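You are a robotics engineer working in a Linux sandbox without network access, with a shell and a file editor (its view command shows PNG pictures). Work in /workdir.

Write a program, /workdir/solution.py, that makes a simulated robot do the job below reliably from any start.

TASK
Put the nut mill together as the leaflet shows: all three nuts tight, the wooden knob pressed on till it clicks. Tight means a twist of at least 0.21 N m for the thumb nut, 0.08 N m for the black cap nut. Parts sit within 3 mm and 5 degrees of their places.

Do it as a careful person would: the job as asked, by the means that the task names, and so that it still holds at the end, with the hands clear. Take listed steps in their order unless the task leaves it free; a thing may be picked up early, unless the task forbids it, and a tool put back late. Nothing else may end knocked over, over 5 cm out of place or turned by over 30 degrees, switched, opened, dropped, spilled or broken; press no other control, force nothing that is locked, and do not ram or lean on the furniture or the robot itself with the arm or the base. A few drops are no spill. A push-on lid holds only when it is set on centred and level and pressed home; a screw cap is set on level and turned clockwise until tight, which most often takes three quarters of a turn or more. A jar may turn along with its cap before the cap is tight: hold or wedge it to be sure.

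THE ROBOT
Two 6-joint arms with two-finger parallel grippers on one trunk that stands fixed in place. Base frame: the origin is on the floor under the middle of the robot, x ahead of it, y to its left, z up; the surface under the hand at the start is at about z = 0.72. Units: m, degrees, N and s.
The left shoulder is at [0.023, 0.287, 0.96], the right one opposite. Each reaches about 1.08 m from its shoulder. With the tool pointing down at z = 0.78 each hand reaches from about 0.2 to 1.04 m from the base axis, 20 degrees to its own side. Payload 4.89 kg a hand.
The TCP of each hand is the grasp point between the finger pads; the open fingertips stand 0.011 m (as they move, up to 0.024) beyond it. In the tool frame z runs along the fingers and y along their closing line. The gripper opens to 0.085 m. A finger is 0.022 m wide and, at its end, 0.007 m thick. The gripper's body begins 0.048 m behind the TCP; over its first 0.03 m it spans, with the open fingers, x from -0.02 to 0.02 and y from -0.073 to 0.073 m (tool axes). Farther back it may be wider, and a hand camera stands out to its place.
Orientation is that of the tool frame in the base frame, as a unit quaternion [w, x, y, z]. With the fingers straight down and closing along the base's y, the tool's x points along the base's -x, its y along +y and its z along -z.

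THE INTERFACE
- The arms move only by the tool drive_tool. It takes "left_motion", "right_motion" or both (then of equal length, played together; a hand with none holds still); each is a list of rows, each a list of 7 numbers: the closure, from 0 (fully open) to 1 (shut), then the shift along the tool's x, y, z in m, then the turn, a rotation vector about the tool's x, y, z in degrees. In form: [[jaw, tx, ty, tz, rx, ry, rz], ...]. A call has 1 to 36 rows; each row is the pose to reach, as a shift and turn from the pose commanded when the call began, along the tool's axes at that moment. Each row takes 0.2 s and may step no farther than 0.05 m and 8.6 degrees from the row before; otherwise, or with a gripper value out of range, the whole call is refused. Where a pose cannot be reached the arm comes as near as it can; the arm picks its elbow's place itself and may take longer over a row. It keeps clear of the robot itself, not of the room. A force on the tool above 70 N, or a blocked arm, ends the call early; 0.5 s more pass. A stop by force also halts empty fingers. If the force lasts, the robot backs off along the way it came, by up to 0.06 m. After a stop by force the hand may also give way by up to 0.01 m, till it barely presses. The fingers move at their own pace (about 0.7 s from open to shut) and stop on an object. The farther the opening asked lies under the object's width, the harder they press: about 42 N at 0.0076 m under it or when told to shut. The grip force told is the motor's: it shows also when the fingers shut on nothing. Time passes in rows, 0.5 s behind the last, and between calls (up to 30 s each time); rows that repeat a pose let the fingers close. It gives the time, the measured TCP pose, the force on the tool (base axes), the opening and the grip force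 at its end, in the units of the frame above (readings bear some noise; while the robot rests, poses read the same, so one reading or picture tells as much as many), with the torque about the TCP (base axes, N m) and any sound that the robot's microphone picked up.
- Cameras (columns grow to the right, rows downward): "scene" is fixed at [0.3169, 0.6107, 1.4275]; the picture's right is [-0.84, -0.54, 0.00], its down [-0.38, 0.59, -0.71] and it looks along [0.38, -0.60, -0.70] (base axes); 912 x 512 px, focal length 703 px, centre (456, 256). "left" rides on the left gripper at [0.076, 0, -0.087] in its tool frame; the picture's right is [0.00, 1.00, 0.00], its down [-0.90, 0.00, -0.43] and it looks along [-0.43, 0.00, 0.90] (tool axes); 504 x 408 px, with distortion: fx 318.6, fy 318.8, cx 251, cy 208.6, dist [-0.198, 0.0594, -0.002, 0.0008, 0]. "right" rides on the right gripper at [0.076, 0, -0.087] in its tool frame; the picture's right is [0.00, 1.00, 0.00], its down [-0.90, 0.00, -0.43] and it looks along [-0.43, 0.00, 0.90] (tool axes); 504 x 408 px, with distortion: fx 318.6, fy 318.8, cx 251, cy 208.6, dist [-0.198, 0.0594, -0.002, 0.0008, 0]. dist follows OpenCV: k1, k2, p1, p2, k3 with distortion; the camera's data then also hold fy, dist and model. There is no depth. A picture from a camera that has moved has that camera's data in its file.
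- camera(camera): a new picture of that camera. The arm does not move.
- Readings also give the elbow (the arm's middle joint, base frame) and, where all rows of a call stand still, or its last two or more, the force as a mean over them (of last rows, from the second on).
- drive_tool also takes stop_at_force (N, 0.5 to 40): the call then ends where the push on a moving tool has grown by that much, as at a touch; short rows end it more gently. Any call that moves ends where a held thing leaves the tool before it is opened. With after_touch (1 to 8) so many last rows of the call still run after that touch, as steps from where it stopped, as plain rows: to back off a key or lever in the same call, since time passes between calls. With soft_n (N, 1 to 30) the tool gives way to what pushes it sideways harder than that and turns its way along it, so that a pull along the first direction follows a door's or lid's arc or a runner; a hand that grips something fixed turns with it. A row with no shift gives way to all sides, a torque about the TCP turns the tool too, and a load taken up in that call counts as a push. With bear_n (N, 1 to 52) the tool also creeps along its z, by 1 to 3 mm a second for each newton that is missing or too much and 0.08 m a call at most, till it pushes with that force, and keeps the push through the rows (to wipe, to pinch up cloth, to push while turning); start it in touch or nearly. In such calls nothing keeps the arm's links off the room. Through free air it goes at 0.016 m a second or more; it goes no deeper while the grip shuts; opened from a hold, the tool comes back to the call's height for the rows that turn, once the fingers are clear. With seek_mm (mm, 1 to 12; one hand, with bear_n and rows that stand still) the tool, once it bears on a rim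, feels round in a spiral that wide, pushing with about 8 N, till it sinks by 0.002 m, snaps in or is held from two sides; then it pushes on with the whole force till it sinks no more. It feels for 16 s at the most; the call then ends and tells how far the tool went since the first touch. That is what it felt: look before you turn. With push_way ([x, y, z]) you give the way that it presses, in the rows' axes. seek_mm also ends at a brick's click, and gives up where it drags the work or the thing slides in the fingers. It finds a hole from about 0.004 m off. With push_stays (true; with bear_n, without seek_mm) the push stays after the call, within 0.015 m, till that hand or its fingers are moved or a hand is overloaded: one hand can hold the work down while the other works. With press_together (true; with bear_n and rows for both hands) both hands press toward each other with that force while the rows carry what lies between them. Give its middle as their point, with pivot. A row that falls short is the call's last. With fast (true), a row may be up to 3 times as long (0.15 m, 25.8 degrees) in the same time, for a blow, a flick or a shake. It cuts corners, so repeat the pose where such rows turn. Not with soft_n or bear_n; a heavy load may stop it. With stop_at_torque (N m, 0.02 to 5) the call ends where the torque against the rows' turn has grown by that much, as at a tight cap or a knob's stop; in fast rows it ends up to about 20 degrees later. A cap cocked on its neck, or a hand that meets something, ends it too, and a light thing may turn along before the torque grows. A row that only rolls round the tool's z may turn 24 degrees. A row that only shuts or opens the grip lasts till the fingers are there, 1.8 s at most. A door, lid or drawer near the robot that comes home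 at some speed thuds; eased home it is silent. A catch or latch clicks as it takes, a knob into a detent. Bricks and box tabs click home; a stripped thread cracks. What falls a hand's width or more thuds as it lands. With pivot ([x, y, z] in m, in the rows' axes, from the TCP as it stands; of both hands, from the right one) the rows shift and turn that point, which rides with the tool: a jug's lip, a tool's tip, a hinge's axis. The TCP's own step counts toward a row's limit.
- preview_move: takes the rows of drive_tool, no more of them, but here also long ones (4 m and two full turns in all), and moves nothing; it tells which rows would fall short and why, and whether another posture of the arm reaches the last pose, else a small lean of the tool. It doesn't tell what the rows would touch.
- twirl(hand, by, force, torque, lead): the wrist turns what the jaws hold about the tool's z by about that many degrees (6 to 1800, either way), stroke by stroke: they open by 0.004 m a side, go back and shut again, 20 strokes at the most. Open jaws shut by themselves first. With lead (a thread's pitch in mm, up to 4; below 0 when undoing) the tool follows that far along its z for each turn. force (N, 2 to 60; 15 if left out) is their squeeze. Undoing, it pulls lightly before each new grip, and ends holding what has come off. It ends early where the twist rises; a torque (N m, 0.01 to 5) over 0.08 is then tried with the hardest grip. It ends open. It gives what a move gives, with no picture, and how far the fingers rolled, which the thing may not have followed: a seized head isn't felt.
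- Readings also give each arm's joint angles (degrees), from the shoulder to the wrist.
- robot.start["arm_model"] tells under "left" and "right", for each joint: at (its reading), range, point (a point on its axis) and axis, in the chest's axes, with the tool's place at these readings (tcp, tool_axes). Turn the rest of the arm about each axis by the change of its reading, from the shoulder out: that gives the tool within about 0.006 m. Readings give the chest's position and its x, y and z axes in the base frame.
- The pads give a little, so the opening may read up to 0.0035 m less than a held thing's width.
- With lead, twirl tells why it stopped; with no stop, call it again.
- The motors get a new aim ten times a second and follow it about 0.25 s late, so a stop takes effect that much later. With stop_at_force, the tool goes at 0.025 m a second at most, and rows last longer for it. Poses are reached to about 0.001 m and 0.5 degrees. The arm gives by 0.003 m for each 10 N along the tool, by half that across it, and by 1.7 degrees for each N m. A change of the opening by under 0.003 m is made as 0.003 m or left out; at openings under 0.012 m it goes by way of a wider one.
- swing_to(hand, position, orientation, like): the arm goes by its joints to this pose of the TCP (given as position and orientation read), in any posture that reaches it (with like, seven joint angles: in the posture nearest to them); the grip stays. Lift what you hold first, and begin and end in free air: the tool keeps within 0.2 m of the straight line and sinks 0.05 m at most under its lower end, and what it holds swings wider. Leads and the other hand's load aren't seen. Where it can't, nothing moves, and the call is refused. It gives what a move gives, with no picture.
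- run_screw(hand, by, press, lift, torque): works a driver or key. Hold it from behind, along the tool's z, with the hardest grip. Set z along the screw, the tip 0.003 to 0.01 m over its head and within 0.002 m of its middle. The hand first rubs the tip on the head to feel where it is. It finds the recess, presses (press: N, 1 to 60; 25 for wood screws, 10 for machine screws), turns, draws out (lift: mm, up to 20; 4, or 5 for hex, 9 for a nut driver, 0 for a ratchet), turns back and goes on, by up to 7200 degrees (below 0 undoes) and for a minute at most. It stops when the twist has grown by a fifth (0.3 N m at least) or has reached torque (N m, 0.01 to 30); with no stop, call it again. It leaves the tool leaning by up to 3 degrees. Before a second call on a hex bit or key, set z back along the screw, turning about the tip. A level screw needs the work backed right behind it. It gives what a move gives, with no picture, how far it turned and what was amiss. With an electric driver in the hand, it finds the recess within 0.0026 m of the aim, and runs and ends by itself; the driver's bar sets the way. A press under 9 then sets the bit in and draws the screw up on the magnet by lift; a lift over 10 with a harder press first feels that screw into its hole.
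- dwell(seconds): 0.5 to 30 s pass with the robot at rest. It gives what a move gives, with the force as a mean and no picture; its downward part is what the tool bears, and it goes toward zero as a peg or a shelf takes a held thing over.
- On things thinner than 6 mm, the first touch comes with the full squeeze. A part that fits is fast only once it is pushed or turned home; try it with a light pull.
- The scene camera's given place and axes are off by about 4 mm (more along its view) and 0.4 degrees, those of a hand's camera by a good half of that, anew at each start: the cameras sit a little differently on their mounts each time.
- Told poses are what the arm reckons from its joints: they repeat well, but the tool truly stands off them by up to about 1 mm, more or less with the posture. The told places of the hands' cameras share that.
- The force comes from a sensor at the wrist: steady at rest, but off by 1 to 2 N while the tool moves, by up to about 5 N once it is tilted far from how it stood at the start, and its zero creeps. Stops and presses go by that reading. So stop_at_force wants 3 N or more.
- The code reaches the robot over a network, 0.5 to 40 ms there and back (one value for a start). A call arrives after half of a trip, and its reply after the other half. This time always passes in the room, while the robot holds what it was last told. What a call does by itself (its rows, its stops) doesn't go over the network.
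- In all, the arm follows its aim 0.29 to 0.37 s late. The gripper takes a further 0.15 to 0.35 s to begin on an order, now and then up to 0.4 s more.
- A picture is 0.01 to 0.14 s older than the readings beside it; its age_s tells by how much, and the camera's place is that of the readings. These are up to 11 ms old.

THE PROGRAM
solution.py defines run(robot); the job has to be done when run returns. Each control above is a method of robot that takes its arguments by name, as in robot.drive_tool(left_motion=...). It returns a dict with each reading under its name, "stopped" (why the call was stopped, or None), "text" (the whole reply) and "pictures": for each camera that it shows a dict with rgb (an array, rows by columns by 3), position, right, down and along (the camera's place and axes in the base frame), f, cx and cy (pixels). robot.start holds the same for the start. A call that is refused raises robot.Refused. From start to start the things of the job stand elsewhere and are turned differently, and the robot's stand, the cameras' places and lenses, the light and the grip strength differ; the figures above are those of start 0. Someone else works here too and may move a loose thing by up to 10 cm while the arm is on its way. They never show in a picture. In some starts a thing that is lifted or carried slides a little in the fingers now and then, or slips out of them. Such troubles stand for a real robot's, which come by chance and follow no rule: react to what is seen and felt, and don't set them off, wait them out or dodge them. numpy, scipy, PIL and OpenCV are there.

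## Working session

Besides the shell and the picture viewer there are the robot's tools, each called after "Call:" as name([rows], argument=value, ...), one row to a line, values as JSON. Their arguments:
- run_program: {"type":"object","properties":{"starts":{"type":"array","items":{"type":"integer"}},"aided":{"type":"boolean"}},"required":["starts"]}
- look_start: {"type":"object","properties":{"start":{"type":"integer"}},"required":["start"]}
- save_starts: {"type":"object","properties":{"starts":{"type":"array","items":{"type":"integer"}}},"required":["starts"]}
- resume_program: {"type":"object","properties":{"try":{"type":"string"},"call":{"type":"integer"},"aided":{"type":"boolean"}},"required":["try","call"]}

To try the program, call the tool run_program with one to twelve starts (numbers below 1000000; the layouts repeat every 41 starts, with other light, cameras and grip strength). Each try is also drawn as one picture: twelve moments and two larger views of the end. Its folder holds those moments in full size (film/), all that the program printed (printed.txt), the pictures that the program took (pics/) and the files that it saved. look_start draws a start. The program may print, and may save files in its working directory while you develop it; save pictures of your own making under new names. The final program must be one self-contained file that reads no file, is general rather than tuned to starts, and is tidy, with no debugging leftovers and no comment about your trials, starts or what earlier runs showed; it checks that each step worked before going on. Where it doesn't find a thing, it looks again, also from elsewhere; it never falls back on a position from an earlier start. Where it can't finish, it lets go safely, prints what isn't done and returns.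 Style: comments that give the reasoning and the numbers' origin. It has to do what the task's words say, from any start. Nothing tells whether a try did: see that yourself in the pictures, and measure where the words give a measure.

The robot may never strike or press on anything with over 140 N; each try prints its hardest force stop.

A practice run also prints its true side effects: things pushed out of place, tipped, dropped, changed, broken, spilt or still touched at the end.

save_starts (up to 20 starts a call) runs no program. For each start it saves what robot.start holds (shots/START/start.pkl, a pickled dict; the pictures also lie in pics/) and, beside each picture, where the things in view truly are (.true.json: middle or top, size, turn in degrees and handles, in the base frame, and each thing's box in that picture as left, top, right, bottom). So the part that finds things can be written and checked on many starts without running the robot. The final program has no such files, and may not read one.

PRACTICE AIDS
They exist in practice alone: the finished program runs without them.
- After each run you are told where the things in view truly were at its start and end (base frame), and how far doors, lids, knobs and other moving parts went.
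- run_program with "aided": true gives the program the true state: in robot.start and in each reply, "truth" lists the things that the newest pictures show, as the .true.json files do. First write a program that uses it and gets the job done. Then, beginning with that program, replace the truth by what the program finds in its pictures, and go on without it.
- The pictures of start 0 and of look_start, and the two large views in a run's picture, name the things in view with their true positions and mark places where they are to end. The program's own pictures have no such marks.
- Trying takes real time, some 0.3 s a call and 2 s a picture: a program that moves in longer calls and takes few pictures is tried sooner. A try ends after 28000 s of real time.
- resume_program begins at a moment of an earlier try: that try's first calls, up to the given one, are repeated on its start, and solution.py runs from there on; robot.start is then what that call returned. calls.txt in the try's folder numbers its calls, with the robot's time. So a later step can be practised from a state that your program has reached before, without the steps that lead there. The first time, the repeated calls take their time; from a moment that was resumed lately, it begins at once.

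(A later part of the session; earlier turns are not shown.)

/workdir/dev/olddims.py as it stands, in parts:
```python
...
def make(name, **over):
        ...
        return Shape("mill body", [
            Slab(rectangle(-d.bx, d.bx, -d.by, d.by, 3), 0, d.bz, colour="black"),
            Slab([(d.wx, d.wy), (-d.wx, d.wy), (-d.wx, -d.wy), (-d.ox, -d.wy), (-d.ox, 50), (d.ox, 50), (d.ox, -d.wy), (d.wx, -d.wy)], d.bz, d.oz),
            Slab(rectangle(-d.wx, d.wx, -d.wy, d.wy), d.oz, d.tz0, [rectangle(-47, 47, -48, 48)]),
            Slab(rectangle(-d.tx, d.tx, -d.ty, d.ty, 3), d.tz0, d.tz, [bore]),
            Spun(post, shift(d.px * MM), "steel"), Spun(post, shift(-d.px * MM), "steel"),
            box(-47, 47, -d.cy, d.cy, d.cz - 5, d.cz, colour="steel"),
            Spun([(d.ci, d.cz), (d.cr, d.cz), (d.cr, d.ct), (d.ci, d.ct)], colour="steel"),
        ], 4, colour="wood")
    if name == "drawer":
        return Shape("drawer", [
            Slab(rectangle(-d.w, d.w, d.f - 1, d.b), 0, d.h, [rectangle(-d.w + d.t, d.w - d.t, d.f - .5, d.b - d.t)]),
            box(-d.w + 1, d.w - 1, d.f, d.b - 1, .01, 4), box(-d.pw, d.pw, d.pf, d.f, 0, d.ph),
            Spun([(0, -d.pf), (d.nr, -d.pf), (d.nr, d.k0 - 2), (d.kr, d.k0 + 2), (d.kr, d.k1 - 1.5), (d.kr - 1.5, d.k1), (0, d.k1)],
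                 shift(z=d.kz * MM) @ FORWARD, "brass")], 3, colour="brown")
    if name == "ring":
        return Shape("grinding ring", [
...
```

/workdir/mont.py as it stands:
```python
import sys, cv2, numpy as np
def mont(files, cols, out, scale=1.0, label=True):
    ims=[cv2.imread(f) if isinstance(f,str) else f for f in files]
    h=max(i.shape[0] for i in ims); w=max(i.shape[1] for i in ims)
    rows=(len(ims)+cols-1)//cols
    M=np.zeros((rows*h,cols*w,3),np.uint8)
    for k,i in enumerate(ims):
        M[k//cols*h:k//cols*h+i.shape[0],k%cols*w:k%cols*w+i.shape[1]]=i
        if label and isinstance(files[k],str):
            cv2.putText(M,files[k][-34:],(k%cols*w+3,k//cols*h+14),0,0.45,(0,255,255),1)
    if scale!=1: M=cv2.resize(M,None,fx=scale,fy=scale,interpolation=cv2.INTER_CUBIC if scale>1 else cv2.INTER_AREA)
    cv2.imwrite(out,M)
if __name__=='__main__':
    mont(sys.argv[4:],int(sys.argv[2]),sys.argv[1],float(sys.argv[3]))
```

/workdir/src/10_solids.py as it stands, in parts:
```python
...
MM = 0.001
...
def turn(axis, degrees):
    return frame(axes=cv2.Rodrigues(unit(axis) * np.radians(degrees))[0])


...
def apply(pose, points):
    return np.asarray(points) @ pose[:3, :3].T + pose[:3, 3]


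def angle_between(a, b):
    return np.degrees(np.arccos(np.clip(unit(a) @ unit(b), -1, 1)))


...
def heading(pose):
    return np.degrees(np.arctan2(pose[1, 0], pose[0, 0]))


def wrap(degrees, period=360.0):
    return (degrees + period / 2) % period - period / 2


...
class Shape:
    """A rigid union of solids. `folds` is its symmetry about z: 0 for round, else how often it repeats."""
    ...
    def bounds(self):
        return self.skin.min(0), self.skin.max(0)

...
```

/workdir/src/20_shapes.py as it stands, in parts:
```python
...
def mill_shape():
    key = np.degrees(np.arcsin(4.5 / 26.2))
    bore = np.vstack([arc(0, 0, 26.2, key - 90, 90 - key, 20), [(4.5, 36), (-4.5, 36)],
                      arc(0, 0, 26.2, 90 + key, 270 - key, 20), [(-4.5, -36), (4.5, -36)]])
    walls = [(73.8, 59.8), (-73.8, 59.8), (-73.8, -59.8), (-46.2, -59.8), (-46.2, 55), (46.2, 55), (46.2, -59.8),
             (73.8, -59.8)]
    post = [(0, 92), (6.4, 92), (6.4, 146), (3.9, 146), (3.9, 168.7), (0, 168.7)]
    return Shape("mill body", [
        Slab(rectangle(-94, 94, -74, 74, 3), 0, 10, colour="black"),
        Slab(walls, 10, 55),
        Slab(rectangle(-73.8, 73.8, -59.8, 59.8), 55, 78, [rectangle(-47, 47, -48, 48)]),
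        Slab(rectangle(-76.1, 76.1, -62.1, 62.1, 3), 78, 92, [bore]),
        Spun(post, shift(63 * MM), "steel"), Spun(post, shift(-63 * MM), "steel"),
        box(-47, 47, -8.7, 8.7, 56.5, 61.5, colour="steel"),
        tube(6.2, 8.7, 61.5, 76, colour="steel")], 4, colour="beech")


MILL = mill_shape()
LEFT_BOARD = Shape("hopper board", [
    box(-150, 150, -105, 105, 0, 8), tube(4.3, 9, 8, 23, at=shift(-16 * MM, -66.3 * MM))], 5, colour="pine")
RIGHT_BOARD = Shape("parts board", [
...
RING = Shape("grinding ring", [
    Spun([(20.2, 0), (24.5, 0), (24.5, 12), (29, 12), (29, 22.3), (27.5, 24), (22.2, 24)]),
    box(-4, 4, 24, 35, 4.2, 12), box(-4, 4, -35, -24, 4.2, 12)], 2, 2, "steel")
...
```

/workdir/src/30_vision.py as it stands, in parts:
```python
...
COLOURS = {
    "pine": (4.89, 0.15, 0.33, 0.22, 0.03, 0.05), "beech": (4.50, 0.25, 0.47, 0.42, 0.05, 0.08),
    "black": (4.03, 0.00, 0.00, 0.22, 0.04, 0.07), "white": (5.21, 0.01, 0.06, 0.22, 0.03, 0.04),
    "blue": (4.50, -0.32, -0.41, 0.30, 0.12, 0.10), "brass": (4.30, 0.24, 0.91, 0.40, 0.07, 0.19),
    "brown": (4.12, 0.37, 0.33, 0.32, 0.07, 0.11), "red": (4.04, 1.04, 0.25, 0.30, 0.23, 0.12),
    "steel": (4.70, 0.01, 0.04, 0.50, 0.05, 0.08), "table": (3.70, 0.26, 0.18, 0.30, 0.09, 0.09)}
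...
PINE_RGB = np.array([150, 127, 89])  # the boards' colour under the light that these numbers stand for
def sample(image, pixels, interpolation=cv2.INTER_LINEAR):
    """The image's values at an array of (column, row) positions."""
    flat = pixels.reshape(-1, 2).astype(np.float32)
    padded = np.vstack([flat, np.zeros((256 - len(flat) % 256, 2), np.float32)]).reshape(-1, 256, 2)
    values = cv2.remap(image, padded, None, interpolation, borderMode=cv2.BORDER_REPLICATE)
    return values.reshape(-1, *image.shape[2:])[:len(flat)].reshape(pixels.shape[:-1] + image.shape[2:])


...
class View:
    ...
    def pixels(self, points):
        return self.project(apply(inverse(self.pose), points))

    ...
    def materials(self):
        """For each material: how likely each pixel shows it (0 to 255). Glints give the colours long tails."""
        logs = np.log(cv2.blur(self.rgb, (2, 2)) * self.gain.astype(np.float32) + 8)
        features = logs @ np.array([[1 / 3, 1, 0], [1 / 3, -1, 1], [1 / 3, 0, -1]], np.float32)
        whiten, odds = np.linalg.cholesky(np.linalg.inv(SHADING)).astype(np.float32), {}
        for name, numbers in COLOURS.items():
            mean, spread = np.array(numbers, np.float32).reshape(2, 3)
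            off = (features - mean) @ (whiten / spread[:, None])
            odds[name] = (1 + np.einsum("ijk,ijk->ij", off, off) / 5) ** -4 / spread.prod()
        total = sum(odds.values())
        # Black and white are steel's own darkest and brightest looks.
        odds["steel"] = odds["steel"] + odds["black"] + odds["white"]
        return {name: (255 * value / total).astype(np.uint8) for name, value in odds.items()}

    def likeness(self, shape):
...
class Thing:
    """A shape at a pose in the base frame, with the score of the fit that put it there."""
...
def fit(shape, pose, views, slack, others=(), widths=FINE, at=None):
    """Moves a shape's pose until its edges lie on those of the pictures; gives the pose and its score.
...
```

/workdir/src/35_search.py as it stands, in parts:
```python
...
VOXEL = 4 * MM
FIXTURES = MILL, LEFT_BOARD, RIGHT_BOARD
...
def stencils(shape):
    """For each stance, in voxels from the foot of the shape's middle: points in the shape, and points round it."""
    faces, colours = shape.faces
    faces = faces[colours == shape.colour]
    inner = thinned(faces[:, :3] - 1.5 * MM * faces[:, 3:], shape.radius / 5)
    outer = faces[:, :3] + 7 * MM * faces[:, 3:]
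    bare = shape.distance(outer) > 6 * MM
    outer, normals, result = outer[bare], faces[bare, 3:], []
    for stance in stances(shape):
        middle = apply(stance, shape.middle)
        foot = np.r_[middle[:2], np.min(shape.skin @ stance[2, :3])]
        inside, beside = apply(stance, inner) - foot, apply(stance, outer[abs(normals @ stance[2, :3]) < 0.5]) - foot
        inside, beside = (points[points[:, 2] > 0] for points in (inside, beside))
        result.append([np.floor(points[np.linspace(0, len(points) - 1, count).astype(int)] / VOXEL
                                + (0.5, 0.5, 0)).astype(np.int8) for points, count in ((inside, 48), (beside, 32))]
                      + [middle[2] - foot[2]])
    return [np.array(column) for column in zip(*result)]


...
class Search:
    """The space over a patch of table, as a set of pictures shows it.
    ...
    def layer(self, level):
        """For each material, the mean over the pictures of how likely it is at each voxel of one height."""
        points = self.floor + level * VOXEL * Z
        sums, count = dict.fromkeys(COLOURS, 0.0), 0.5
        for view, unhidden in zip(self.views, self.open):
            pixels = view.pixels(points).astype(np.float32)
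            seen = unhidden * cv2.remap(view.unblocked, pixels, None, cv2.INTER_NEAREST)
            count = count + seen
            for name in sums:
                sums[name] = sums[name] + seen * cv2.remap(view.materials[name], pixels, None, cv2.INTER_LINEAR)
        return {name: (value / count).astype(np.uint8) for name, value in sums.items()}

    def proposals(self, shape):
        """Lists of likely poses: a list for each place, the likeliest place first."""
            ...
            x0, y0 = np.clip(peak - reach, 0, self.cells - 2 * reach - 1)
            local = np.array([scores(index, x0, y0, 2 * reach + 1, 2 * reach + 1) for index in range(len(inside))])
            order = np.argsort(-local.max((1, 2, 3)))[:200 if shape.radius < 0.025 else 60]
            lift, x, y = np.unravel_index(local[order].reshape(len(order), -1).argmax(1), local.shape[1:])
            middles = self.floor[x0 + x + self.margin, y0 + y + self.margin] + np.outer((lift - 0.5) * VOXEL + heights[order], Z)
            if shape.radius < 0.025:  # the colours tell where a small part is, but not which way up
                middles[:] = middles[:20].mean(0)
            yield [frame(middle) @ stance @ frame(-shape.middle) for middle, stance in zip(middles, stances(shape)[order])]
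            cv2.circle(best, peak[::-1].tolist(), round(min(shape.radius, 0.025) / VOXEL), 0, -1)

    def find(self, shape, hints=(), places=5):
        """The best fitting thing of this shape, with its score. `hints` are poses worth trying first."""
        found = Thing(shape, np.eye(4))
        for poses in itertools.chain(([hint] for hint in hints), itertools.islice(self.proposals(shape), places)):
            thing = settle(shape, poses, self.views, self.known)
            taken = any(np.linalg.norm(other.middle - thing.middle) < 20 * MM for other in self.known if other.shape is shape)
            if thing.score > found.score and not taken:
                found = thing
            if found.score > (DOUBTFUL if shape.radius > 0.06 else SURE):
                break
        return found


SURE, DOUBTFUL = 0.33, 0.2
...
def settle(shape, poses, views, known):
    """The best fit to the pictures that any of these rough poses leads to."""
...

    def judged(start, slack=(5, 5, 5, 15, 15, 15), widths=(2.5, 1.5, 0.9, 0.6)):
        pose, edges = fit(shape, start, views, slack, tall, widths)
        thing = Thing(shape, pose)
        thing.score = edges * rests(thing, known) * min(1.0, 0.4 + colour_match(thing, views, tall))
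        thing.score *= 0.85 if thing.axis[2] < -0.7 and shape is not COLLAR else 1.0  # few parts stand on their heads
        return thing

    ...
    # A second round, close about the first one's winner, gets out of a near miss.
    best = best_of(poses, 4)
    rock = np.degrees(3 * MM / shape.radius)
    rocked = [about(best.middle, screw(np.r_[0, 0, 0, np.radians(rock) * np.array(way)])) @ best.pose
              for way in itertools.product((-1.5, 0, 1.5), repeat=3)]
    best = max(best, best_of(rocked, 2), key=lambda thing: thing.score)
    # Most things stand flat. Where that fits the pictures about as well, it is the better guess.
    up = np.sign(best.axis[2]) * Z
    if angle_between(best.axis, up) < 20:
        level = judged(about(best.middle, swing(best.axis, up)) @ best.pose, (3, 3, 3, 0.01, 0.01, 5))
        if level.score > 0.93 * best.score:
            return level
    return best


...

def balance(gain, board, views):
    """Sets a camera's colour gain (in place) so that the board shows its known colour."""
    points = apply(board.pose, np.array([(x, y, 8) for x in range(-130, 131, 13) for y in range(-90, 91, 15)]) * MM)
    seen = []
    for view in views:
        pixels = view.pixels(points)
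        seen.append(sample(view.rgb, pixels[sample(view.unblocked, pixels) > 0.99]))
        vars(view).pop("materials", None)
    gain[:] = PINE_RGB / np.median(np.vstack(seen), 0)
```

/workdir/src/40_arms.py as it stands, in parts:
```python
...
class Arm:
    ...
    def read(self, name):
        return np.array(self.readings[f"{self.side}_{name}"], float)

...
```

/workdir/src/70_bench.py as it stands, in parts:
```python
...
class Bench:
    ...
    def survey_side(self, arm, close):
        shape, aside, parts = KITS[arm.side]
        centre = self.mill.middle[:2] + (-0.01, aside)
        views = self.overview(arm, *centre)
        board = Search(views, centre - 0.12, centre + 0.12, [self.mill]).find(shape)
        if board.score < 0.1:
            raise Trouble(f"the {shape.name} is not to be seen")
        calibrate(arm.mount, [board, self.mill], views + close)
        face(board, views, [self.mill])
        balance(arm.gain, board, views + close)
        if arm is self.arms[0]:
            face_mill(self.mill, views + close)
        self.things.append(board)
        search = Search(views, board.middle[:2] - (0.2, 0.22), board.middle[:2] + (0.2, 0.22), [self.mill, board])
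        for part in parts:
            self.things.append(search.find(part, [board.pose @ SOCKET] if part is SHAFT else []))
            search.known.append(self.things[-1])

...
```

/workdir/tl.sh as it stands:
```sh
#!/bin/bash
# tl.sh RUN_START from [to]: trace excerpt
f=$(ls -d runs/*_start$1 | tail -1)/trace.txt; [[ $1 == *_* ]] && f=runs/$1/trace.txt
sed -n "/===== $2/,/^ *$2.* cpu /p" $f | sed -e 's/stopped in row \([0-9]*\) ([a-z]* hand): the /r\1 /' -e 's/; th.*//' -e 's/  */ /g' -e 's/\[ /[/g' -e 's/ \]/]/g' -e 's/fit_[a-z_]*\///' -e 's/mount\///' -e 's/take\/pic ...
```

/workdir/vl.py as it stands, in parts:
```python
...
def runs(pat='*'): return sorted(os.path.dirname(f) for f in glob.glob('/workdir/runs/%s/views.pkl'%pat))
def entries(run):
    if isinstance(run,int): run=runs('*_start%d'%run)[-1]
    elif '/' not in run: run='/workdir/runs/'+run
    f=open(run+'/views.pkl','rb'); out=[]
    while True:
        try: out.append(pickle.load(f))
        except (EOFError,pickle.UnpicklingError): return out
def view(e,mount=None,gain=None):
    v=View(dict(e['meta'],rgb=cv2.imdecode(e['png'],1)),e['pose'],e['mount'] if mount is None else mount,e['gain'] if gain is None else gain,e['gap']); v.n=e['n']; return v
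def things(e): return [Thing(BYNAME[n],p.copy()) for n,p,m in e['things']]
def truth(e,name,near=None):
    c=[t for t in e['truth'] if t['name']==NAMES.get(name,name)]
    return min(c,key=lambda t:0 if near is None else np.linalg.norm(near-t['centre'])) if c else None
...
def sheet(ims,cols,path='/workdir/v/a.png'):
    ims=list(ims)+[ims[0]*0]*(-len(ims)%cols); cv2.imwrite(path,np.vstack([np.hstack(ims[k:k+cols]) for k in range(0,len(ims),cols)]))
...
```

View /workdir/v/a.png

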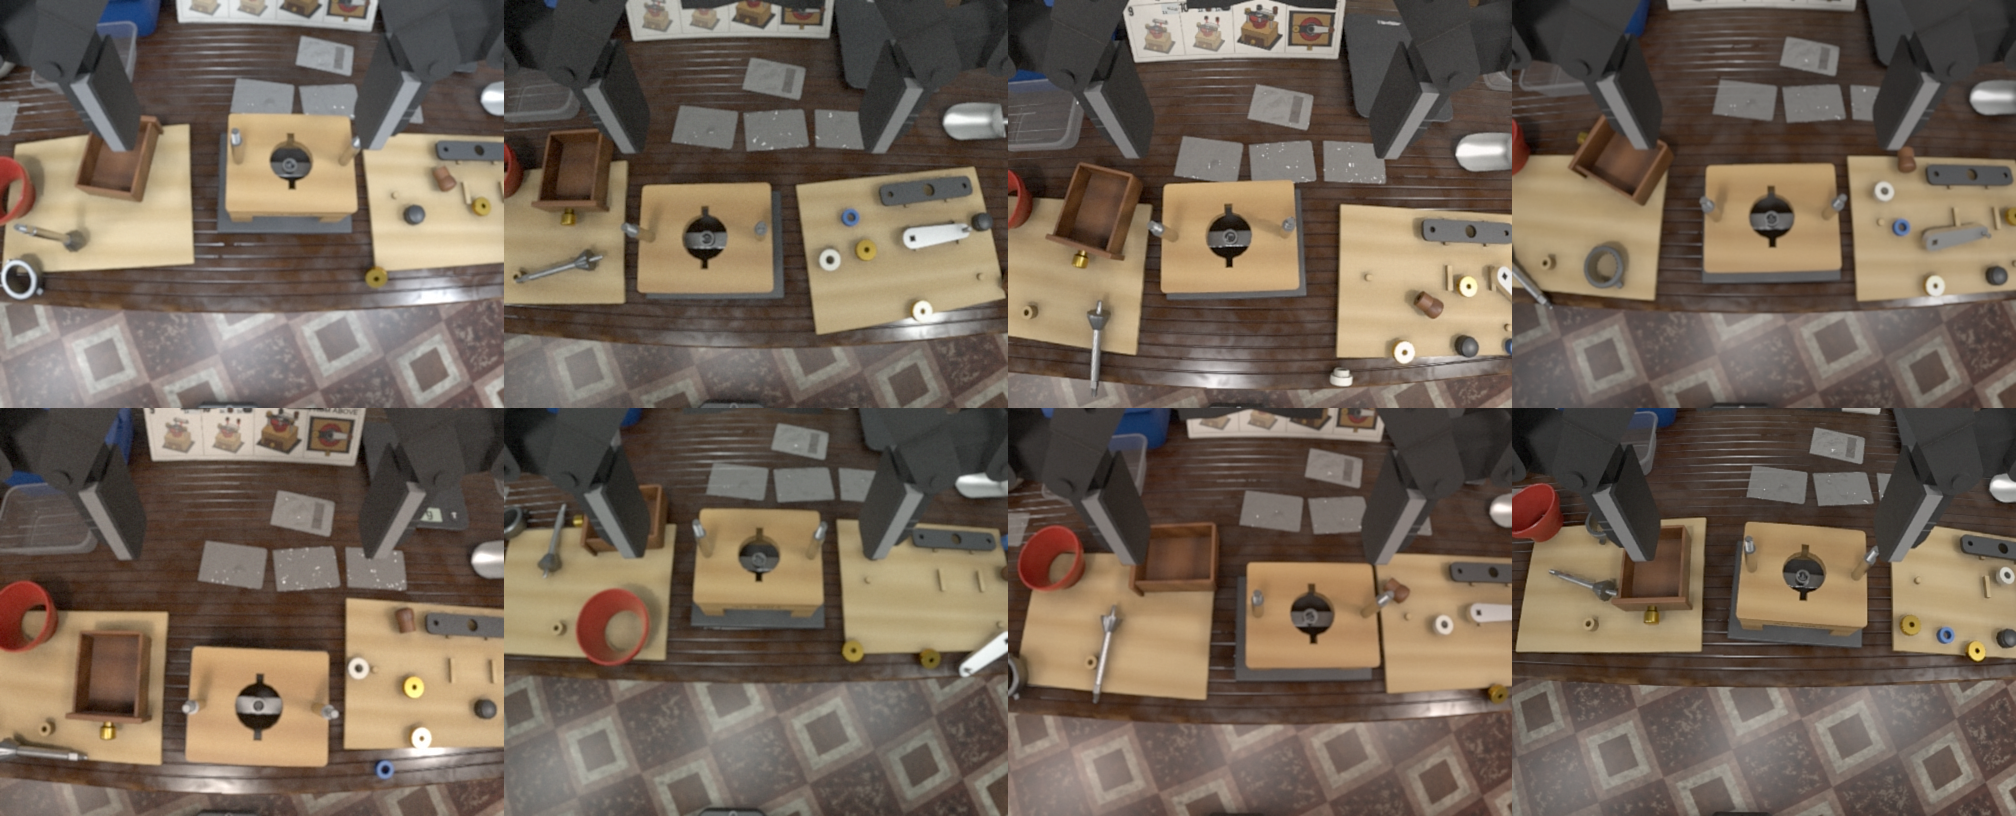

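```bash
cd /workdir && python - <<'EOF'
def edit(p,pairs):
    s=open(p).read()
    for a,b in pairs:
        assert s.count(a)>=1,a
        s=s.replace(a,b)
    open(p,'w').write(s)
edit('src/20_shapes.py',[('colour="beech"','colour="wood"'),('colour="pine"','colour="wood"')])
edit('src/30_vision.py',[('''        odds["steel"] = odds["steel"] + odds["black"] + odds["white"]
''','''        odds["steel"] = odds["steel"] + odds["black"] + odds["white"]
        odds["wood"] = odds.pop("pine") + odds.pop("beech")  # a colour cast turns one into the other
''')])
edit('src/35_search.py',[('dict.fromkeys(COLOURS, 0.0), 0.5','dict.fromkeys(self.views[0].materials, 0.0), 0.5'),
('round(min(shape.radius, 0.025) / VOXEL), 0, -1)','round(max(min(shape.radius, 0.025), shape.radius / 3) / VOXEL), 0, -1)'),
('if found.score > (DOUBTFUL if shape.radius > 0.06 else SURE):','if found.score > (DOUBTFUL if shape.radius > 0.06 and shape is not MILL else SURE):'),
('''    def judged(start, slack=(5, 5, 5, 15, 15, 15), widths=(2.5, 1.5, 0.9, 0.6)):
        pose, edges = fit(shape, start, views, slack, tall, widths)''','''    def judged(start, slack=(5, 5, 5, 15, 15, 15), widths=(2.5, 1.5, 0.9, 0.6)):
        pose, edges = fit(shape, start, views, slack, tall, widths)'''),
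('''    if angle_between(best.axis, up) < 20:
''','''    if angle_between(best.axis, up) < 20:
'''),
('if level.score > 0.93 * best.score:','if level.score > 0.93 * best.score or shape in FIXTURES:')])
EOF
cat > t41.py <<'EOF'
from vl import *
for s in (56,57,58,60,61,65,66,67):
  E=entries(s); e=E[0]; row=[]
  for g in ((1,1,1),(1.1,1,.88),(.9,1,1.12),(.7,.7,.7),(1.35,1.35,1.35)):
    v=view(e,gain=np.array(g)); x,y=.76,-.08
    S=Search([v],(x-.23,y-.23),(x+.23,y+.23),[]); out=[]
    for poses in itertools.islice(S.proposals(MILL),5):
        th=settle(MILL,poses,[v],[]); out.append('%.2f(%.0f)'%(th.score,np.linalg.norm(th.middle-truth(e,'mill body')['centre'])*1000))
        if th.score>SURE: break
    row.append(' '.join(out))
  print(s,' | '.join(row),flush=True)
EOF
time python t41.py
```

```text
56 0.48(3) | 0.50(3) | 0.46(3) | 0.48(3) | 0.48(3)
57 0.53(2) | 0.55(2) | 0.50(2) | 0.52(2) | 0.53(2)
58 0.58(4) | 0.10(195) 0.14(198) 0.10(197) 0.58(4) | 0.56(4) | 0.58(4) | 0.58(4)
60 0.55(1) | 0.11(214) 0.13(157) 0.56(1) | 0.52(1) | 0.55(1) | 0.55(1)
61 0.07(178) 0.05(106) 0.47(3) | 0.11(189) 0.11(191) 0.10(171) 0.11(177) 0.11(195) | 0.09(127) 0.10(172) 0.47(3) | 0.07(178) 0.10(171) 0.44(3) | 0.09(102) 0.07(178) 0.11(190) 0.48(3)
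65 0.49(1) | 0.50(1) | 0.46(1) | 0.49(1) | 0.49(1)
66 0.16(203) 0.15(186) 0.13(148) 0.14(185) 0.16(203) | 0.15(203) 0.14(186) 0.13(168) 0.15(203) 0.15(203) | 0.16(203) 0.14(184) 0.54(5) | 0.15(203) 0.14(186) 0.13(149) 0.15(203) 0.15(203) | 0.16(203) 0.16(203) 0.13(148) 0.14(185) 0.16(203)
67 0.54(3) | 0.12(137) 0.24(203) 0.55(3) | 0.52(3) | 0.53(3) | 0.54(3)
real	1m46.645s
user	1m44.049s
sys	0m1.279s
```

```bash
cd /workdir && cat > ed.py <<'EOF'
def edit(p,pairs):
    s=open(p).read()
    for a,b in pairs:
        assert s.count(a)==1,(s.count(a),a)
        s=s.replace(a,b)
    open(p,'w').write(s)
def between(p,start,end,new):
    """replace from the line starting with `start` up to (not including) `end`"""
    s=open(p).read(); assert s.count(start)==1,(s.count(start),start)
    i=s.index(start); j=s.index(end,i+1) if end else len(s)
    open(p,'w').write(s[:i]+new+s[j:])
EOF
python - <<'EOF'
from ed import *
edit('src/35_search.py',[('''    faces = faces[colours == shape.colour]
    inner =''','''    faces = faces[colours == shape.colour]
    if shape is MILL:  # from above, its top plate with the bore is what tells it from a board
        faces = faces[faces[:, 2] > 0.083]
    inner =''')])
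EOF
time python t41.py
```

```text
56 0.48(3) | 0.50(3) | 0.46(3) | 0.48(3) | 0.48(3)
57 0.53(2) | 0.55(2) | 0.50(2) | 0.52(2) | 0.53(2)
58 0.58(4) | 0.57(4) | 0.56(4) | 0.58(4) | 0.58(4)
60 0.55(1) | 0.57(1) | 0.52(1) | 0.54(1) | 0.55(1)
61 0.47(3) | 0.11(177) 0.11(177) 0.44(3) | 0.47(3) | 0.44(3) | 0.48(3)
65 0.50(1) | 0.51(1) | 0.47(1) | 0.49(1) | 0.49(1)
66 0.13(174) 0.16(203) 0.16(203) 0.51(5) | 0.12(149) 0.15(203) 0.15(203) 0.12(148) 0.15(203) | 0.54(5) | 0.15(203) 0.13(149) 0.15(203) 0.13(147) 0.43(5) | 0.53(5)
67 0.54(3) | 0.55(3) | 0.52(3) | 0.53(3) | 0.54(3)
real	1m15.301s
user	1m13.986s
sys	0m0.884s
```

```bash
cd /workdir && cat > t42.py <<'EOF'
from vl import *
ims=[]
for s in (61,66):
  e=entries(s)[0]
  for g in ((1,1,1),(1.1,1,.88)):
    v=view(e,gain=np.array(g)); m=v.materials
    ims.append(cv2.rotate(np.dstack([m['brown'],m['wood'],m['brass']]),1))
    c=np.array(truth(e,'mill body')['centre'])+(.04,.04,.007); p=v.pixels(c).astype(int); r=np.log(v.rgb[p[1]-5:p[1]+5,p[0]-5:p[0]+5].mean((0,1))*g+8); print(s,[round(x,2) for x in (r.mean(),r[0]-r[1],r[1]-r[2])], entries(s)[12]['gain'].round(2).tolist() if s==61 else '')
sheet(ims,4)
for s in (56,57,58,60,61,65,67):
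    E=entries(s); print(s,[[round(x,2) for x in [e for e in E if e['side']==k][-1]['gain']] for k in('right','left')])
EOF
python t42.py
```

```text
61 [np.float64(4.87), np.float64(0.32), np.float64(0.46)] [1.0, 1.0, 1.0]
61 [np.float64(4.86), np.float64(0.42), np.float64(0.57)] [1.0, 1.0, 1.0]
66 [np.float64(4.71), np.float64(0.35), np.float64(0.49)] 
66 [np.float64(4.71), np.float64(0.44), np.float64(0.6)] 
56 [[np.float64(0.86), np.float64(0.83), np.float64(0.79)], [np.float64(1.16), np.float64(1.1), np.float64(1.06)]]
57 [[np.float64(1.1), np.float64(1.09), np.float64(1.1)], [np.float64(1.15), np.float64(1.19), np.float64(1.22)]]
58 [[np.float64(0.88), np.float64(0.91), np.float64(0.93)], [np.float64(1.04), np.float64(1.04), np.float64(1.07)]]
60 [[np.float64(0.86), np.float64(0.87), np.float64(0.86)], [np.float64(0.87), np.float64(0.89), np.float64(0.92)]]
61 [[np.float64(0.86), np.float64(0.92), np.float64(1.0)], [np.float64(1.03), np.float64(1.01), np.float64(0.97)]]
65 [[np.float64(1.01), np.float64(0.99), np.float64(1.03)], [np.float64(0.98), np.float64(1.0), np.float64(1.07)]]
67 [[np.float64(0.96), np.float64(0.96), np.float64(1.0)], [np.float64(1.06), np.float64(1.1), np.float64(1.14)]]
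```

View /workdir/v/a.png

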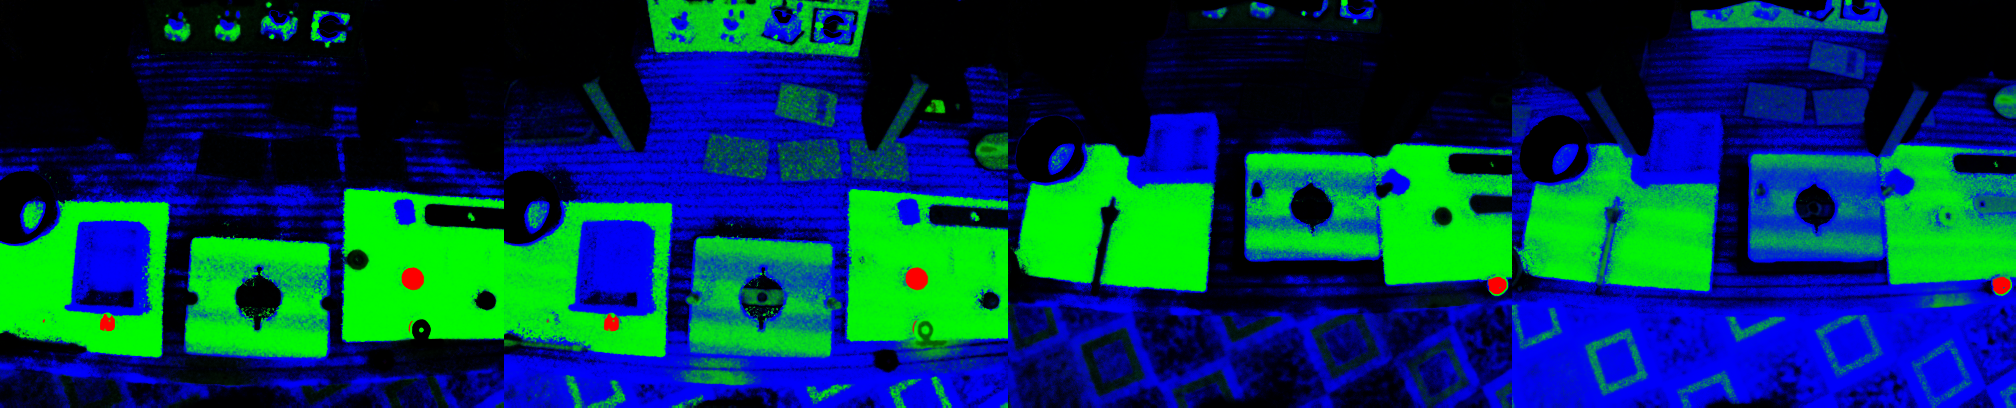

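```bash
cd /workdir && python - <<'EOF'
from ed import *
between('src/35_search.py','def balance(',None,'''def balance(gain, views, board=None):
    """Sets a camera's colour gain (in place) so that the board shows its known colour.
    Until one is found, it goes by all that looks like wood: most of that is board."""
    spots = np.array([(x, y, 8) for x in range(-130, 131, 13) for y in range(-90, 91, 15)]) * MM
    seen = [np.array([PINE_RGB / gain])]
    for view in views:
        if board:
            pixels = view.pixels(apply(board.pose, spots))
            seen.append(sample(view.rgb, pixels[sample(view.unblocked, pixels) > 0.99]))
        else:
            seen.append(view.rgb[view.materials["wood"] > 200])
        vars(view).pop("materials", None)
    gain[:] = PINE_RGB / np.median(np.vstack(seen), 0)
''')
edit('src/70_bench.py',[("balance(arm.gain, board, views + close)","balance(arm.gain, views + close, board)")])
EOF
sed -i 's/v=view(e,gain=np.array(g)); x,y=.76,-.08/v=view(e,gain=np.array(g,float)); balance(v.gain,[v]); x,y=.76,-.08/; s/row.append(. ..join(out))/row.append(" ".join(out)+str((v.gain*100).astype(int)))/' t41.py; time python t41.py
```

```text
56 0.48(3)[78 76 74] | 0.48(3)[78 77 75] | 0.48(3)[79 83 88] | 0.48(3)[76 75 73] | 0.48(3)[78 77 75]
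57 0.53(2)[104 105 111] | 0.53(2)[104 106 111] | 0.51(2)[104 113 125] | 0.53(2)[102 104 108] | 0.53(2)[104 106 111]
58 0.57(4)[87 92 95] | 0.57(4)[86 90 92] | 0.57(4)[ 88  95 103] | 0.57(4)[85 90 94] | 0.57(4)[87 92 95]
60 0.54(1)[100 104 109] | 0.54(1)[ 99 104 108] | 0.54(1)[100 105 114] | 0.54(1)[ 98 103 108] | 0.54(1)[100 104 109]
61 0.47(3)[82 90 96] | 0.47(3)[82 88 92] | 0.47(3)[82 90 97] | 0.47(3)[81 89 95] | 0.47(3)[82 91 97]
65 0.50(1)[102 103 112] | 0.50(1)[104 104 111] | 0.50(1)[106 114 134] | 0.50(1)[100 100 109] | 0.50(1)[102 103 112]
66 0.55(5)[ 92 103 112] | 0.55(5)[ 90  99 104] | 0.54(5)[ 93 105 115] | 0.55(5)[ 90 101 109] | 0.55(5)[ 92 104 114]
67 0.53(3)[102 107 115] | 0.53(3)[103 107 112] | 0.52(3)[102 110 123] | 0.53(3)[101 105 112] | 0.53(3)[102 107 115]
real	1m7.434s
user	1m6.185s
sys	0m0.732s
```

```bash
cd /workdir && cat > t43.py <<'EOF'
from vl import *
LUGS=Shape('lugs',RING.solids[1:],1,2,'steel')
for r in runs('020*'):
    E=entries(r)
    for k,e in enumerate(E):
        if e['load'] and e['load'][0]=='grinding ring' and e['where'].endswith('pick/pick'):
            vs=[view(x) for x in E[k-3:k-1]]; P=[p for n,p,m in E[k-1]['things'] if n=='grinding ring'][0]; t=truth(E[k-2],'grinding ring')
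            tall=[th for th in things(E[k-1]) if th.shape.bounds[1][2]>.03]
            out=''
            for S,oth in ((RING,tall),(LUGS,tall+[Thing(Shape('r',RING.solids[:1],2,0),P)])):
                t0=time.time(); A=np.arange(0,180,5)
                F=[fit(S,P@turn(Z,a),vs,(.01,.01,.01,.01,.01,3),oth,(1.5,.9,.6),P@turn(Z,a)) for a in A]
                sc=np.array([f[1] for f in F]); yaw=np.array([heading(f[0]) for f in F]); err=wrap(yaw-t['yaw'],180); j=np.argmax(sc)
                out+=' | err %.1f %.3f next %.3f %.1fs'%(err[j],sc[j],sc[abs(wrap(err-err[j],180))>12].max(),time.time()-t0)
            print(r[-2:],k,'was %.1f'%wrap(heading(P)-t['yaw'],180),t['tilt'],out)
EOF
python t43.py
```

```text
56 26 was -0.0 16  | err -0.0 0.455 next 0.435 2.9s | err -0.1 0.347 next 0.088 1.7s
57 26 was 0.2 16  | err 0.5 0.476 next 0.454 2.8s | err 0.1 0.389 next 0.115 1.5s
58 26 was -0.2 14  | err -0.2 0.523 next 0.500 3.1s | err -0.2 0.444 next 0.138 1.0s
60 76 was 0.1 0  | err 0.1 0.489 next 0.467 2.9s | err 0.1 0.331 next 0.122 1.4s
61 26 was -56.1 0  | err 0.7 0.525 next 0.494 2.0s | err 0.7 0.462 next 0.102 1.1s
61 34 was -44.2 0  | err 0.5 0.529 next 0.501 2.7s | err 0.5 0.444 next 0.110 0.8s
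61 42 was -58.5 0  | err 0.3 0.521 next 0.492 2.2s | err 0.2 0.483 next 0.109 1.2s
65 26 was 0.0 12  | err 0.1 0.542 next 0.517 2.2s | err -0.1 0.391 next 0.178 1.4s
67 26 was 0.0 0  | err 0.1 0.504 next 0.483 2.8s | err 0.0 0.430 next 0.110 0.9s
```

```bash
cd /workdir && ./tl.sh 56 "knob" 230 | grep -v "closely\|settle" | sed -n '1,42p'
```

```text
===== knob
 PLAN knob right cost 1.8/0.8 width 28 lean 35 -> 44 grip [-12.6 0. 38.6]
1007.6 r [260.2 -46.4 85.1] off [0.1 -0.2 -0.] 0.2d F [-1. -0.6 0.2] Mz 0.00 gap 39.9 pick/go 
 fit knob pick [98] score 0.51 moved [-0.1 -0. -0.] 0.0d ERR [0.1 -0.2 0.1] tilt 80/82
1010.9 r [247. -14.5 36.1] off [0.2 -0.2 0.1] 0.2d F [-0.3 0.1 0.4] Mz -0.02 gap 39.9 pick/close_in 
1012.2 r [247. -14.4 36.] off [0.3 -0.2 0.] 0.2d F [-0.9 -0.3 0.2] Mz -0.01 gap 27.7 pick/set_jaws 
 fit knob refit_load [99] score 0.30 moved [-0.1 -0.3 -0.1] 0.0d ERR [-1. -0.5 -1.] tilt 80/83
 fit knob refit_load [99] score 0.40 moved [-0.1 0.2 -1.5] 3.7d ERR [-0.1 -0.8 -4.7] tilt 76/83
1018.7 r [74.4 -0.7 262.8] off [-0.6 0.2 -0.6] 0.4d F [3.2 -1.4 2.3] Mz -0.29 gap 27.7 insert/carry/go 
 fit knob refit_load [100] score 0.11 moved [0.2 -0. 0.] 0.0d ERR [-0. -0.7 0.1] tilt 1/4
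 fit knob refit_load [100] score 0.17 moved [0.8 0.6 -0.7] 1.7d ERR [-1.2 -1.4 -3.6] tilt 23/4
 fit crank refit_crank [100] score 0.60 moved [0.2 0.2 -0.2] 0.3d ERR [0.3 0.2 1.] tilt 2/2
1022.0 r [74.4 -0.5 236.] off [-0.2 -0.9 14.] 0.3d F [3.2 -1. 2.1] Mz -0.29 gap 27.7 insert/slide STOP r12 force on the tool 
1040.0 r [75.8 6.2 221.1] off [6.7 -1.6 -14.9] 1.6d F [1.9 -4.1 10.1] Mz -0.16 gap 27.7 insert/slide/press {'the right tool went since the first touch': '[0.0058, -0.0018, -0.0043]'}
1040.9 r [76. 6. 221.4] off [-0.2 -0.2 -0.6] 0.2d F [3.2 -6. 9.9] Mz -0.26 gap 27.7 insert/slide 
1043.0 r [76.3 5.8 222.6] off [-0.4 -0.4 0.6] 0.3d F [3.2 -1.2 1.3] Mz -0.29 gap 40.3 let_go/set_jaws 
1044.4 r [33.8 5.3 261.8] off [-0.7 1. -3.9] 0.7d F [3.1 -0.9 0.9] Mz -0.28 gap 40.3 let_go/back_off 
 fit knob height_above [101] score 0.05 moved [-0.2 -0.3 1.4] 0.9d ERR [-6.7 2. 2.6] tilt 2/3
TROUBLE the knob doesn't sit right mount
1045.9 r [2.4 5. 295.5] off [-0.5 1.2 -1.1] 0.3d F [2.5 -1.3 2.3] Mz -0.22 gap 40.3 recover/back_off 
1048.6 r [-72.3 -4.3 294.] off [0.2 -0.1 -0.7] 0.3d F [-0.1 -0.8 0.3] Mz 0.03 gap 40.3 check_mill/look_at 
1050.3 r [-72.4 -4.3 293.9] off [0.1 0. -0.4] 0.2d F [0.4 -0.7 0.5] Mz 0.02 gap 85.1 check_mill/look_at/set_jaws 
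 fit mill body refit_mill [102] score 0.34 moved [-0. 0.2 0.] 0.2d ERR [0.6 -0.1 0.1] tilt 0/0
 PLAN knob right cost 0.5/0.4 width 28 lean 0 -> 2 grip [-0. 0. 40.9]
1062.8 r [89.4 6.7 284.7] off [0.3 -0.5 -0.2] 0.3d F [-0.2 0. 0.9] Mz -0.03 gap 40.3 pick/go 
 fit knob pick [105] score 0.41 moved [0.1 -0.1 -0.] 0.0d ERR [0.2 -0.8 -0.1] tilt 0/3
1066.1 r [88.6 6.5 224.8] off [0.1 0.3 -0.1] 0.3d F [0.4 -0.2 1.1] Mz 0.00 gap 40.3 pick/close_in 
1067.5 r [88.6 6.8 225.1] off [0.4 0.3 0.2] 0.2d F [0.2 -0.1 0.9] Mz -0.02 gap 27.7 pick/set_jaws 
 fit knob refit_load [106] score 0.20 moved [0.3 0.4 0.] 0.0d ERR [0.5 -0.4 -0.1] tilt 0/3
 fit knob refit_load [106] score 0.24 moved [0.1 0. 0.] 2.5d ERR [1.8 0.9 -1.4] tilt 2/3
1069.0 r [87.9 0.2 265.5] off [0.1 -0.2 0.1] 0.2d F [0.4 -0.1 -0.2] Mz -0.01 gap 27.7 insert/carry/go 
 fit knob refit_load [107] score 0.26 moved [-0.1 0.5 0.7] 0.0d ERR [0.9 0.6 0.1] tilt 2/5
 fit knob refit_load [107] score 0.28 moved [0.5 -0.2 0.1] 3.0d ERR [4. 1.7 -1.9] tilt 11/5
 fit crank refit_crank [107] score 0.29 moved [2.6 -0. 0.] 3.5d ERR [-0.1 2.4 1.1] tilt 2/3
1072.4 r [88.2 5.8 238.2] off [0.3 -1.5 14.5] 0.1d F [0.4 -1.2 3.1] Mz -0.01 gap 27.7 insert/slide STOP r13 force on the tool 
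1082.5 r [90.9 5.6 223.4] off [-0.2 -2.7 -14.8] 1.5d F [0.4 0.3 2.1] Mz -0.01 gap 27.7 insert/slide/press STOP stopped in row 3 (right hand): it sank and bears again, or is held from two sides
1083.4 r [90.3 5.7 223.6] off [0.1 0.6 0.] 0.3d F [-0.1 0.7 3.5] Mz -0.01 gap 27.7 insert/slide 
1084.6 r [91. 5.7 222.3] off [0.1 -0.1 -1.3] 0.3d F [0.6 -0.3 0.3] Mz 0.00 gap 39.9 let_go/set_jaws 
1086.1 r [93.2 6.2 281.9] off [0.2 -0.3 -1.] 0.1d F [0.2 -0.4 0.] Mz -0.01 gap 39.9 let_go/back_off 
 fit knob height_above [108] score 0.35 moved [2.2 -1.9 -4.8] 8.7d ERR [2.3 1.6 -3.5] tilt 10/3
1088.7 r [86.3 5.3 275.1] off [0. -0. -0.5] 0.4d F [0.5 -0.5 1.] Mz -0.02 gap 0.0 go_to_easiest 
1091.3 r [86.1 5.4 245.3] off [0.1 0.1 -0.3] 0.4d F [0.4 0.2 0.3] Mz -0.01 gap 0.0 fit_knob 
```

```bash
cd /workdir && grep -h "heard" runs/020_*/trace.txt | sed -E "s/.*gap [0-9.]+ //" | cut -c1-200 | sort | uniq -c; ./tl.sh 56 "knob" 200 | grep -v "closely\|settle" | sed -n '43,52p'; grep -h "STOP" runs/020_*/trace.txt | sed -E "s/.*gap [0-9.]+ //; s/row [0-9]+ \([a-z]+ hand\)//; s/^[a-z_]+\///" | cut -c1-130 | sort | uniq -c | sort -rn | head -30
```

```text
      1 fit_knob/mount/insert/carry/go STOP stopped in row 5 (left hand): the held thing left the tool; the commanded pose is now the measured one {'heard': 'thud'}
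      1 fit_knob/press  {'heard': 'snap'}
      1 recover/let_go/set_jaws  {'heard': 'thud, thud, thud'}
      1 recover/let_go/set_jaws  {'heard': 'thud, thud, thud, thud'}
1093.6 r [85.9 5.9 240.3] off [0.6 0.3 -5.3] 0.4d F [0.3 -0.9 14.4] Mz 0.02 gap 0.0 press 
1095.8 r [87.4 7.1 238.7] off [1.2 -1.5 -1.6] 0.5d F [1.6 -3.7 26.9] Mz 0.03 gap 0.0 press {'heard': 'snap'}
1098.1 r [88.2 7. 238.8] off [-0.1 -0.8 0.1] 0.4d F [0.7 -8.6 36.1] Mz 0.02 gap 0.0 press 
1100.3 r [88.4 7.3 238.6] off [0.3 -0.2 -0.2] 0.3d F [0. -6.9 51.1] Mz 0.04 gap 0.0 press 
1101.2 r [84.5 3.4 246.2] off [-1.8 1.8 -29.4] 1.2d F [0.1 -0.6 0.] Mz -0.01 gap 0.0 fit_knob 
TROUBLE the knob doesn't click fit_knob
1102.9 r [84.3 5.2 307.2] off [0.1 1.3 -13.7] 0.8d F [0.6 -0.4 0.6] Mz 0.01 gap 0.0 recover/back_off 
1104.5 r [-0.5 -72.2 288.4] off [0.1 0.2 -6.4] 0.3d F [0.1 -0.1 0.1] Mz -0.01 gap 0.0 check_mill/look_at 
1106.4 r [-0.4 -72. 288.3] off [0.1 -0. -3.3] 0.2d F [0.3 0.1 -0.3] Mz 0.00 gap 85.1 check_mill/look_at/set_jaws 
 fit mill body refit_mill [109] score 0.44 moved [0.2 -0.1 0.1] 0.4d ERR [0.8 -0.2 0.2] tilt 0/0
     17 tighten/stroke/turn_to STOP stopped in : the torque grew by the amount asked; the commanded pose is now the measured one 
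     12 insert_drawer/take/set_aside/put_down STOP stopped in : the force on the tool changed by as much as was asked; the commanded pose 
     12 insert/slide STOP stopped in : the force on the tool changed by as much as was asked; the commanded pose now  
     10 mount/take/set_aside/put_down STOP stopped in : the force on the tool changed by as much as was asked; the commanded pose now  
     10 insert/slide STOP stopped in : the force on the tool changed by as much as was asked; the commanded pose now l 
      8 mount/insert/slide STOP stopped in : the force on the tool changed by as much as was asked; the commanded pose now  
      8 insert/slide/press STOP stopped in : it sank and bears again, or is held from two sides; the commanded pose is now th {'the left t
      6 mount/insert/slide/press STOP stopped in : it sank and bears again, or is held from two sides; the commanded pose is now t {'the r
      5 put_down STOP stopped in : the force on the tool changed by as much as was asked; the commanded pose now l 
      4 fit_drawer STOP stopped in : the force on the tool changed by as much as was asked; the commanded pose now l 
      3 put_down STOP stopped in : the force on the tool changed by as much as was asked; the commanded pose now  
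      3 mount/take/set_aside/put_down STOP stopped in : the force on the tool changed by as much as was asked; the commanded pose now l 
      3 mount/insert/slide STOP stopped in : the force on the tool changed by as much as was asked; the commanded pose now l 
      3 mount/insert/carry/go STOP stopped in : the held thing left the tool; the commanded pose is now the measured one 
      3 insert/slide/press STOP stopped in : it sank and bears again, or is held from two sides; the commanded pose is now t {'the right t
      2 take/clear_away/set_aside/put_down STOP stopped in : the force on the tool changed by as much as was asked; the commanded pose now
      2 fit_drawer STOP stopped in : the force on the tool changed by as much as was asked; the commanded pose now  
      1 take/set_aside/put_down STOP stopped in : the force on the tool changed by as much as was asked; the commanded pose now l 
      1 take/set_aside/put_down STOP stopped in : the force on the tool changed by as much as was asked; the commanded pose now  
      1 mount/insert/carry/go STOP stopped in : the held thing left the tool; the commanded pose is now the measured one {'heard': 'thud'}
```

```bash
cd /workdir && for s in 56 57 58 60 61 65 67; do echo "== $s"; grep -h "TROUBLE\|=====" runs/020_start$s/trace.txt | awk '/=====/{step=$0; next}{print step, "|", $0}' | sed 's/===== //; s/TROUBLE //' | cut -c1-150; done; ./tl.sh 65 "bush" 150 | grep "PLAN\|settle\|found\|TROUB"
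```

```text
== 56
knob | the knob doesn't sit right fit_knob/mount
knob | the knob doesn't click fit_knob
knob | the knob doesn't click fit_knob
== 57
cap nut | the cap nut is stuck on its thread fit_cap/tighten
cap nut | the cap nut is stuck on its thread fit_cap/tighten
knob | no grip suits the knob fit_knob/mount/take
knob | no grip suits the knob fit_knob/mount/take
knob | no grip suits the knob fit_knob/mount/take
== 58
second thumb nut | the right hand didn't get through: stopped in row 4 (right hand): the held thing left the tool; the commanded pose is now the measu
second thumb nut | the thumb nut doesn't sit right fit_thumb_nut/mount
second thumb nut | the thumb nut is not to be seen fit_thumb_nut/mount/locate
bush | the mill body isn't where it was mount/insert/refit_mill
bush | the mill body isn't where it was mount/insert/refit_mill
bush | the mill body isn't where it was mount/insert/refit_mill
== 60
drawer | no grip suits the drawer fit_drawer/insert_drawer/take
drawer | no grip suits the drawer fit_drawer/insert_drawer/take
drawer | no grip suits the drawer fit_drawer/insert_drawer/take
bridge | the bridge doesn't go in mount/insert
bridge | the bridge doesn't go in mount/insert
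bridge | the bridge doesn't go in mount/insert
== 61
grinding ring | the grinding ring doesn't go in mount/insert
grinding ring | the grinding ring doesn't go in mount/insert
grinding ring | the grinding ring doesn't go in mount/insert
== 65
first thumb nut | the right hand has no clear way fit_thumb_nut/mount/insert/carry/go
first thumb nut | the right hand didn't get through: stopped in row 4 (right hand): the held thing left the tool; the commanded pose is now the measur
bush | no grip suits the bush mount/take
knob | the left hand didn't get through: stopped in row 5 (left hand): the held thing left the tool; the commanded pose is now the measured one fit_kn
knob | the knob is not to be seen fit_knob/mount/locate
knob | the knob is not to be seen fit_knob/mount/locate
== 67
knob | the left hand didn't get through: stopped in row 5 (left hand): the held thing left the tool; the commanded pose is now the measured one fit_kn
knob | the knob is not to be seen fit_knob/mount/locate
knob | the knob is not to be seen fit_knob/mount/locate
 settle bush [83, 84] score 0.32 [458.6 -82.3 8.3] ERR [-0.3 0.3 1.1] tilt 180/180
 settle bush [83, 84] score 0.32 [458.6 -82.3 8.3] ERR [-0.3 0.3 1.1] tilt 180/180
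 settle bush [83, 84] score 0.32 [458.6 -82.3 8.3] ERR [-0.3 0.3 1.2] tilt 180/180
 settle bush [83, 84] score 0.26 [456. -83.7 8.8] ERR [-1.7 2.9 1.6] tilt 26/180
 found bush score 0.32 [723.7 -541.7 730.2] yaw -173 ERR [-0.3 0.3 1.2] tilt 180/180
 settle crank [85, 86] score 0.52 [347.3 -116.9 18.1] ERR [-0.1 0.2 -0.4] tilt 10/12
 PLAN crank right cost 1.2/0.2 width 25 lean 10 -> 0 grip [42. 0. 27.1]
 settle bush [89, 90] score 0.33 [458.8 -82.6 7.3] ERR [-0.6 0.1 0.1] tilt 180/180
 settle bush [89, 90] score 0.33 [458.8 -82.6 7.3] ERR [-0.6 0.1 0.1] tilt 180/180
 settle bush [89, 90] score 0.33 [458.8 -82.6 7.3] ERR [-0.6 0.1 0.1] tilt 180/180
 settle bush [89, 90] score 0.27 [457.4 -82.5 6.5] ERR [-0.5 1.5 -0.6] tilt 31/180
 found bush score 0.33 [723.4 -541.9 729.1] yaw -179 ERR [-0.6 0.1 0.1] tilt 180/180
 settle knob [91, 92] score 0.50 [419.1 21. 18.2] ERR [-0.4 0.2 -0.9] tilt 76/75
 settle knob [91, 92] score 0.50 [419.1 21. 18.2] ERR [-0.4 0.2 -0.9] tilt 76/75
 PLAN knob right cost 1.3/1.1 width 28 lean 14 -> 5 grip [17.9 0. 26.]
 settle bush [95, 96] score 0.33 [459.1 -82.2 6.2] ERR [-0.2 -0.2 -0.9] tilt 180/180
 settle bush [95, 96] score 0.32 [459.1 -82.2 6.2] ERR [-0.2 -0.2 -0.9] tilt 180/180
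 settle bush [95, 96] score 0.32 [459.1 -82.2 6.2] ERR [-0.2 -0.2 -0.9] tilt 180/180
 settle bush [95, 96] score 0.32 [459.1 -82.3 6.2] ERR [-0.2 -0.2 -0.9] tilt 180/180
 found bush score 0.32 [723.8 -542.2 728.1] yaw 33 ERR [-0.2 -0.2 -0.9] tilt 180/180
 settle collar [97, 98] score 0.58 [429.3 75.9 8.8] ERR [-0.7 0.1 -0.2] tilt 28/29
 settle collar [97, 98] score 0.58 [429.3 75.9 8.8] ERR [-0.7 0.1 -0.2] tilt 28/29
 PLAN collar right cost 1.8/0.4 width 24 lean 28 -> 0 grip [-0. 0. 25.7]
 settle bush [101, 102] score 0.35 [459.5 -82.1 6.6] ERR [-0.1 -0.6 -0.6] tilt 176/180
 settle bush [101, 102] score 0.35 [459.5 -82.1 6.6] ERR [-0.1 -0.6 -0.5] tilt 176/180
 settle collar [103, 104] score 0.52 [174.4 -85.4 12.2] ERR [0.1 0.5 -0.6] tilt 0/0
 settle collar [103, 104] score 0.52 [174.4 -85.4 12.2] ERR [0.1 0.5 -0.6] tilt 0/0
 PLAN collar right cost 1.6/0.4 width 24 lean 0 -> 0 grip [-0. 0. 25.7]
 settle bush [107, 108] score 0.33 [458.4 -82.3 8.1] ERR [-0.3 0.5 0.9] tilt 180/180
 settle bush [107, 108] score 0.33 [458.4 -82.3 8.1] ERR [-0.3 0.5 0.9] tilt 180/180
TROUBLE no grip suits the bush take
 settle bush [110, 111] score 0.32 [458. -84.3 8.] ERR [-0.2 0.4 0.8] tilt 180/180
 settle bush [110, 111] score 0.32 [458. -84.3 8.] ERR [-0.2 0.4 0.8] tilt 180/180
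 settle bush [110, 111] score 0.32 [458. -84.3 8.] ERR [-0.2 0.4 0.8] tilt 180/180
 settle bush [110, 111] score 0.30 [456.4 -85.1 6.8] ERR [-1. 2. -0.4] tilt 25/180
 found bush score 0.32 [723.8 -541.6 729.8] yaw 170 ERR [-0.2 0.4 0.8] tilt 180/180
 PLAN bush right cost 5.4/3.0 width 27 lean 60 -> 30 grip [-16.9 0. -4.3]
 settle bush [114, 115] score 0.41 [-244.7 -16. 21.7] ERR [1.2 -0.6 1.] tilt 89/90
 settle bush [114, 115] score 0.43 [-244.7 -16. 21.7] ERR [1.2 -0.6 1.] tilt 89/90
 PLAN bush left cost 3.7/1.8 width 27 lean 29 -> 60 grip [-15.1 0. 28.1]
```

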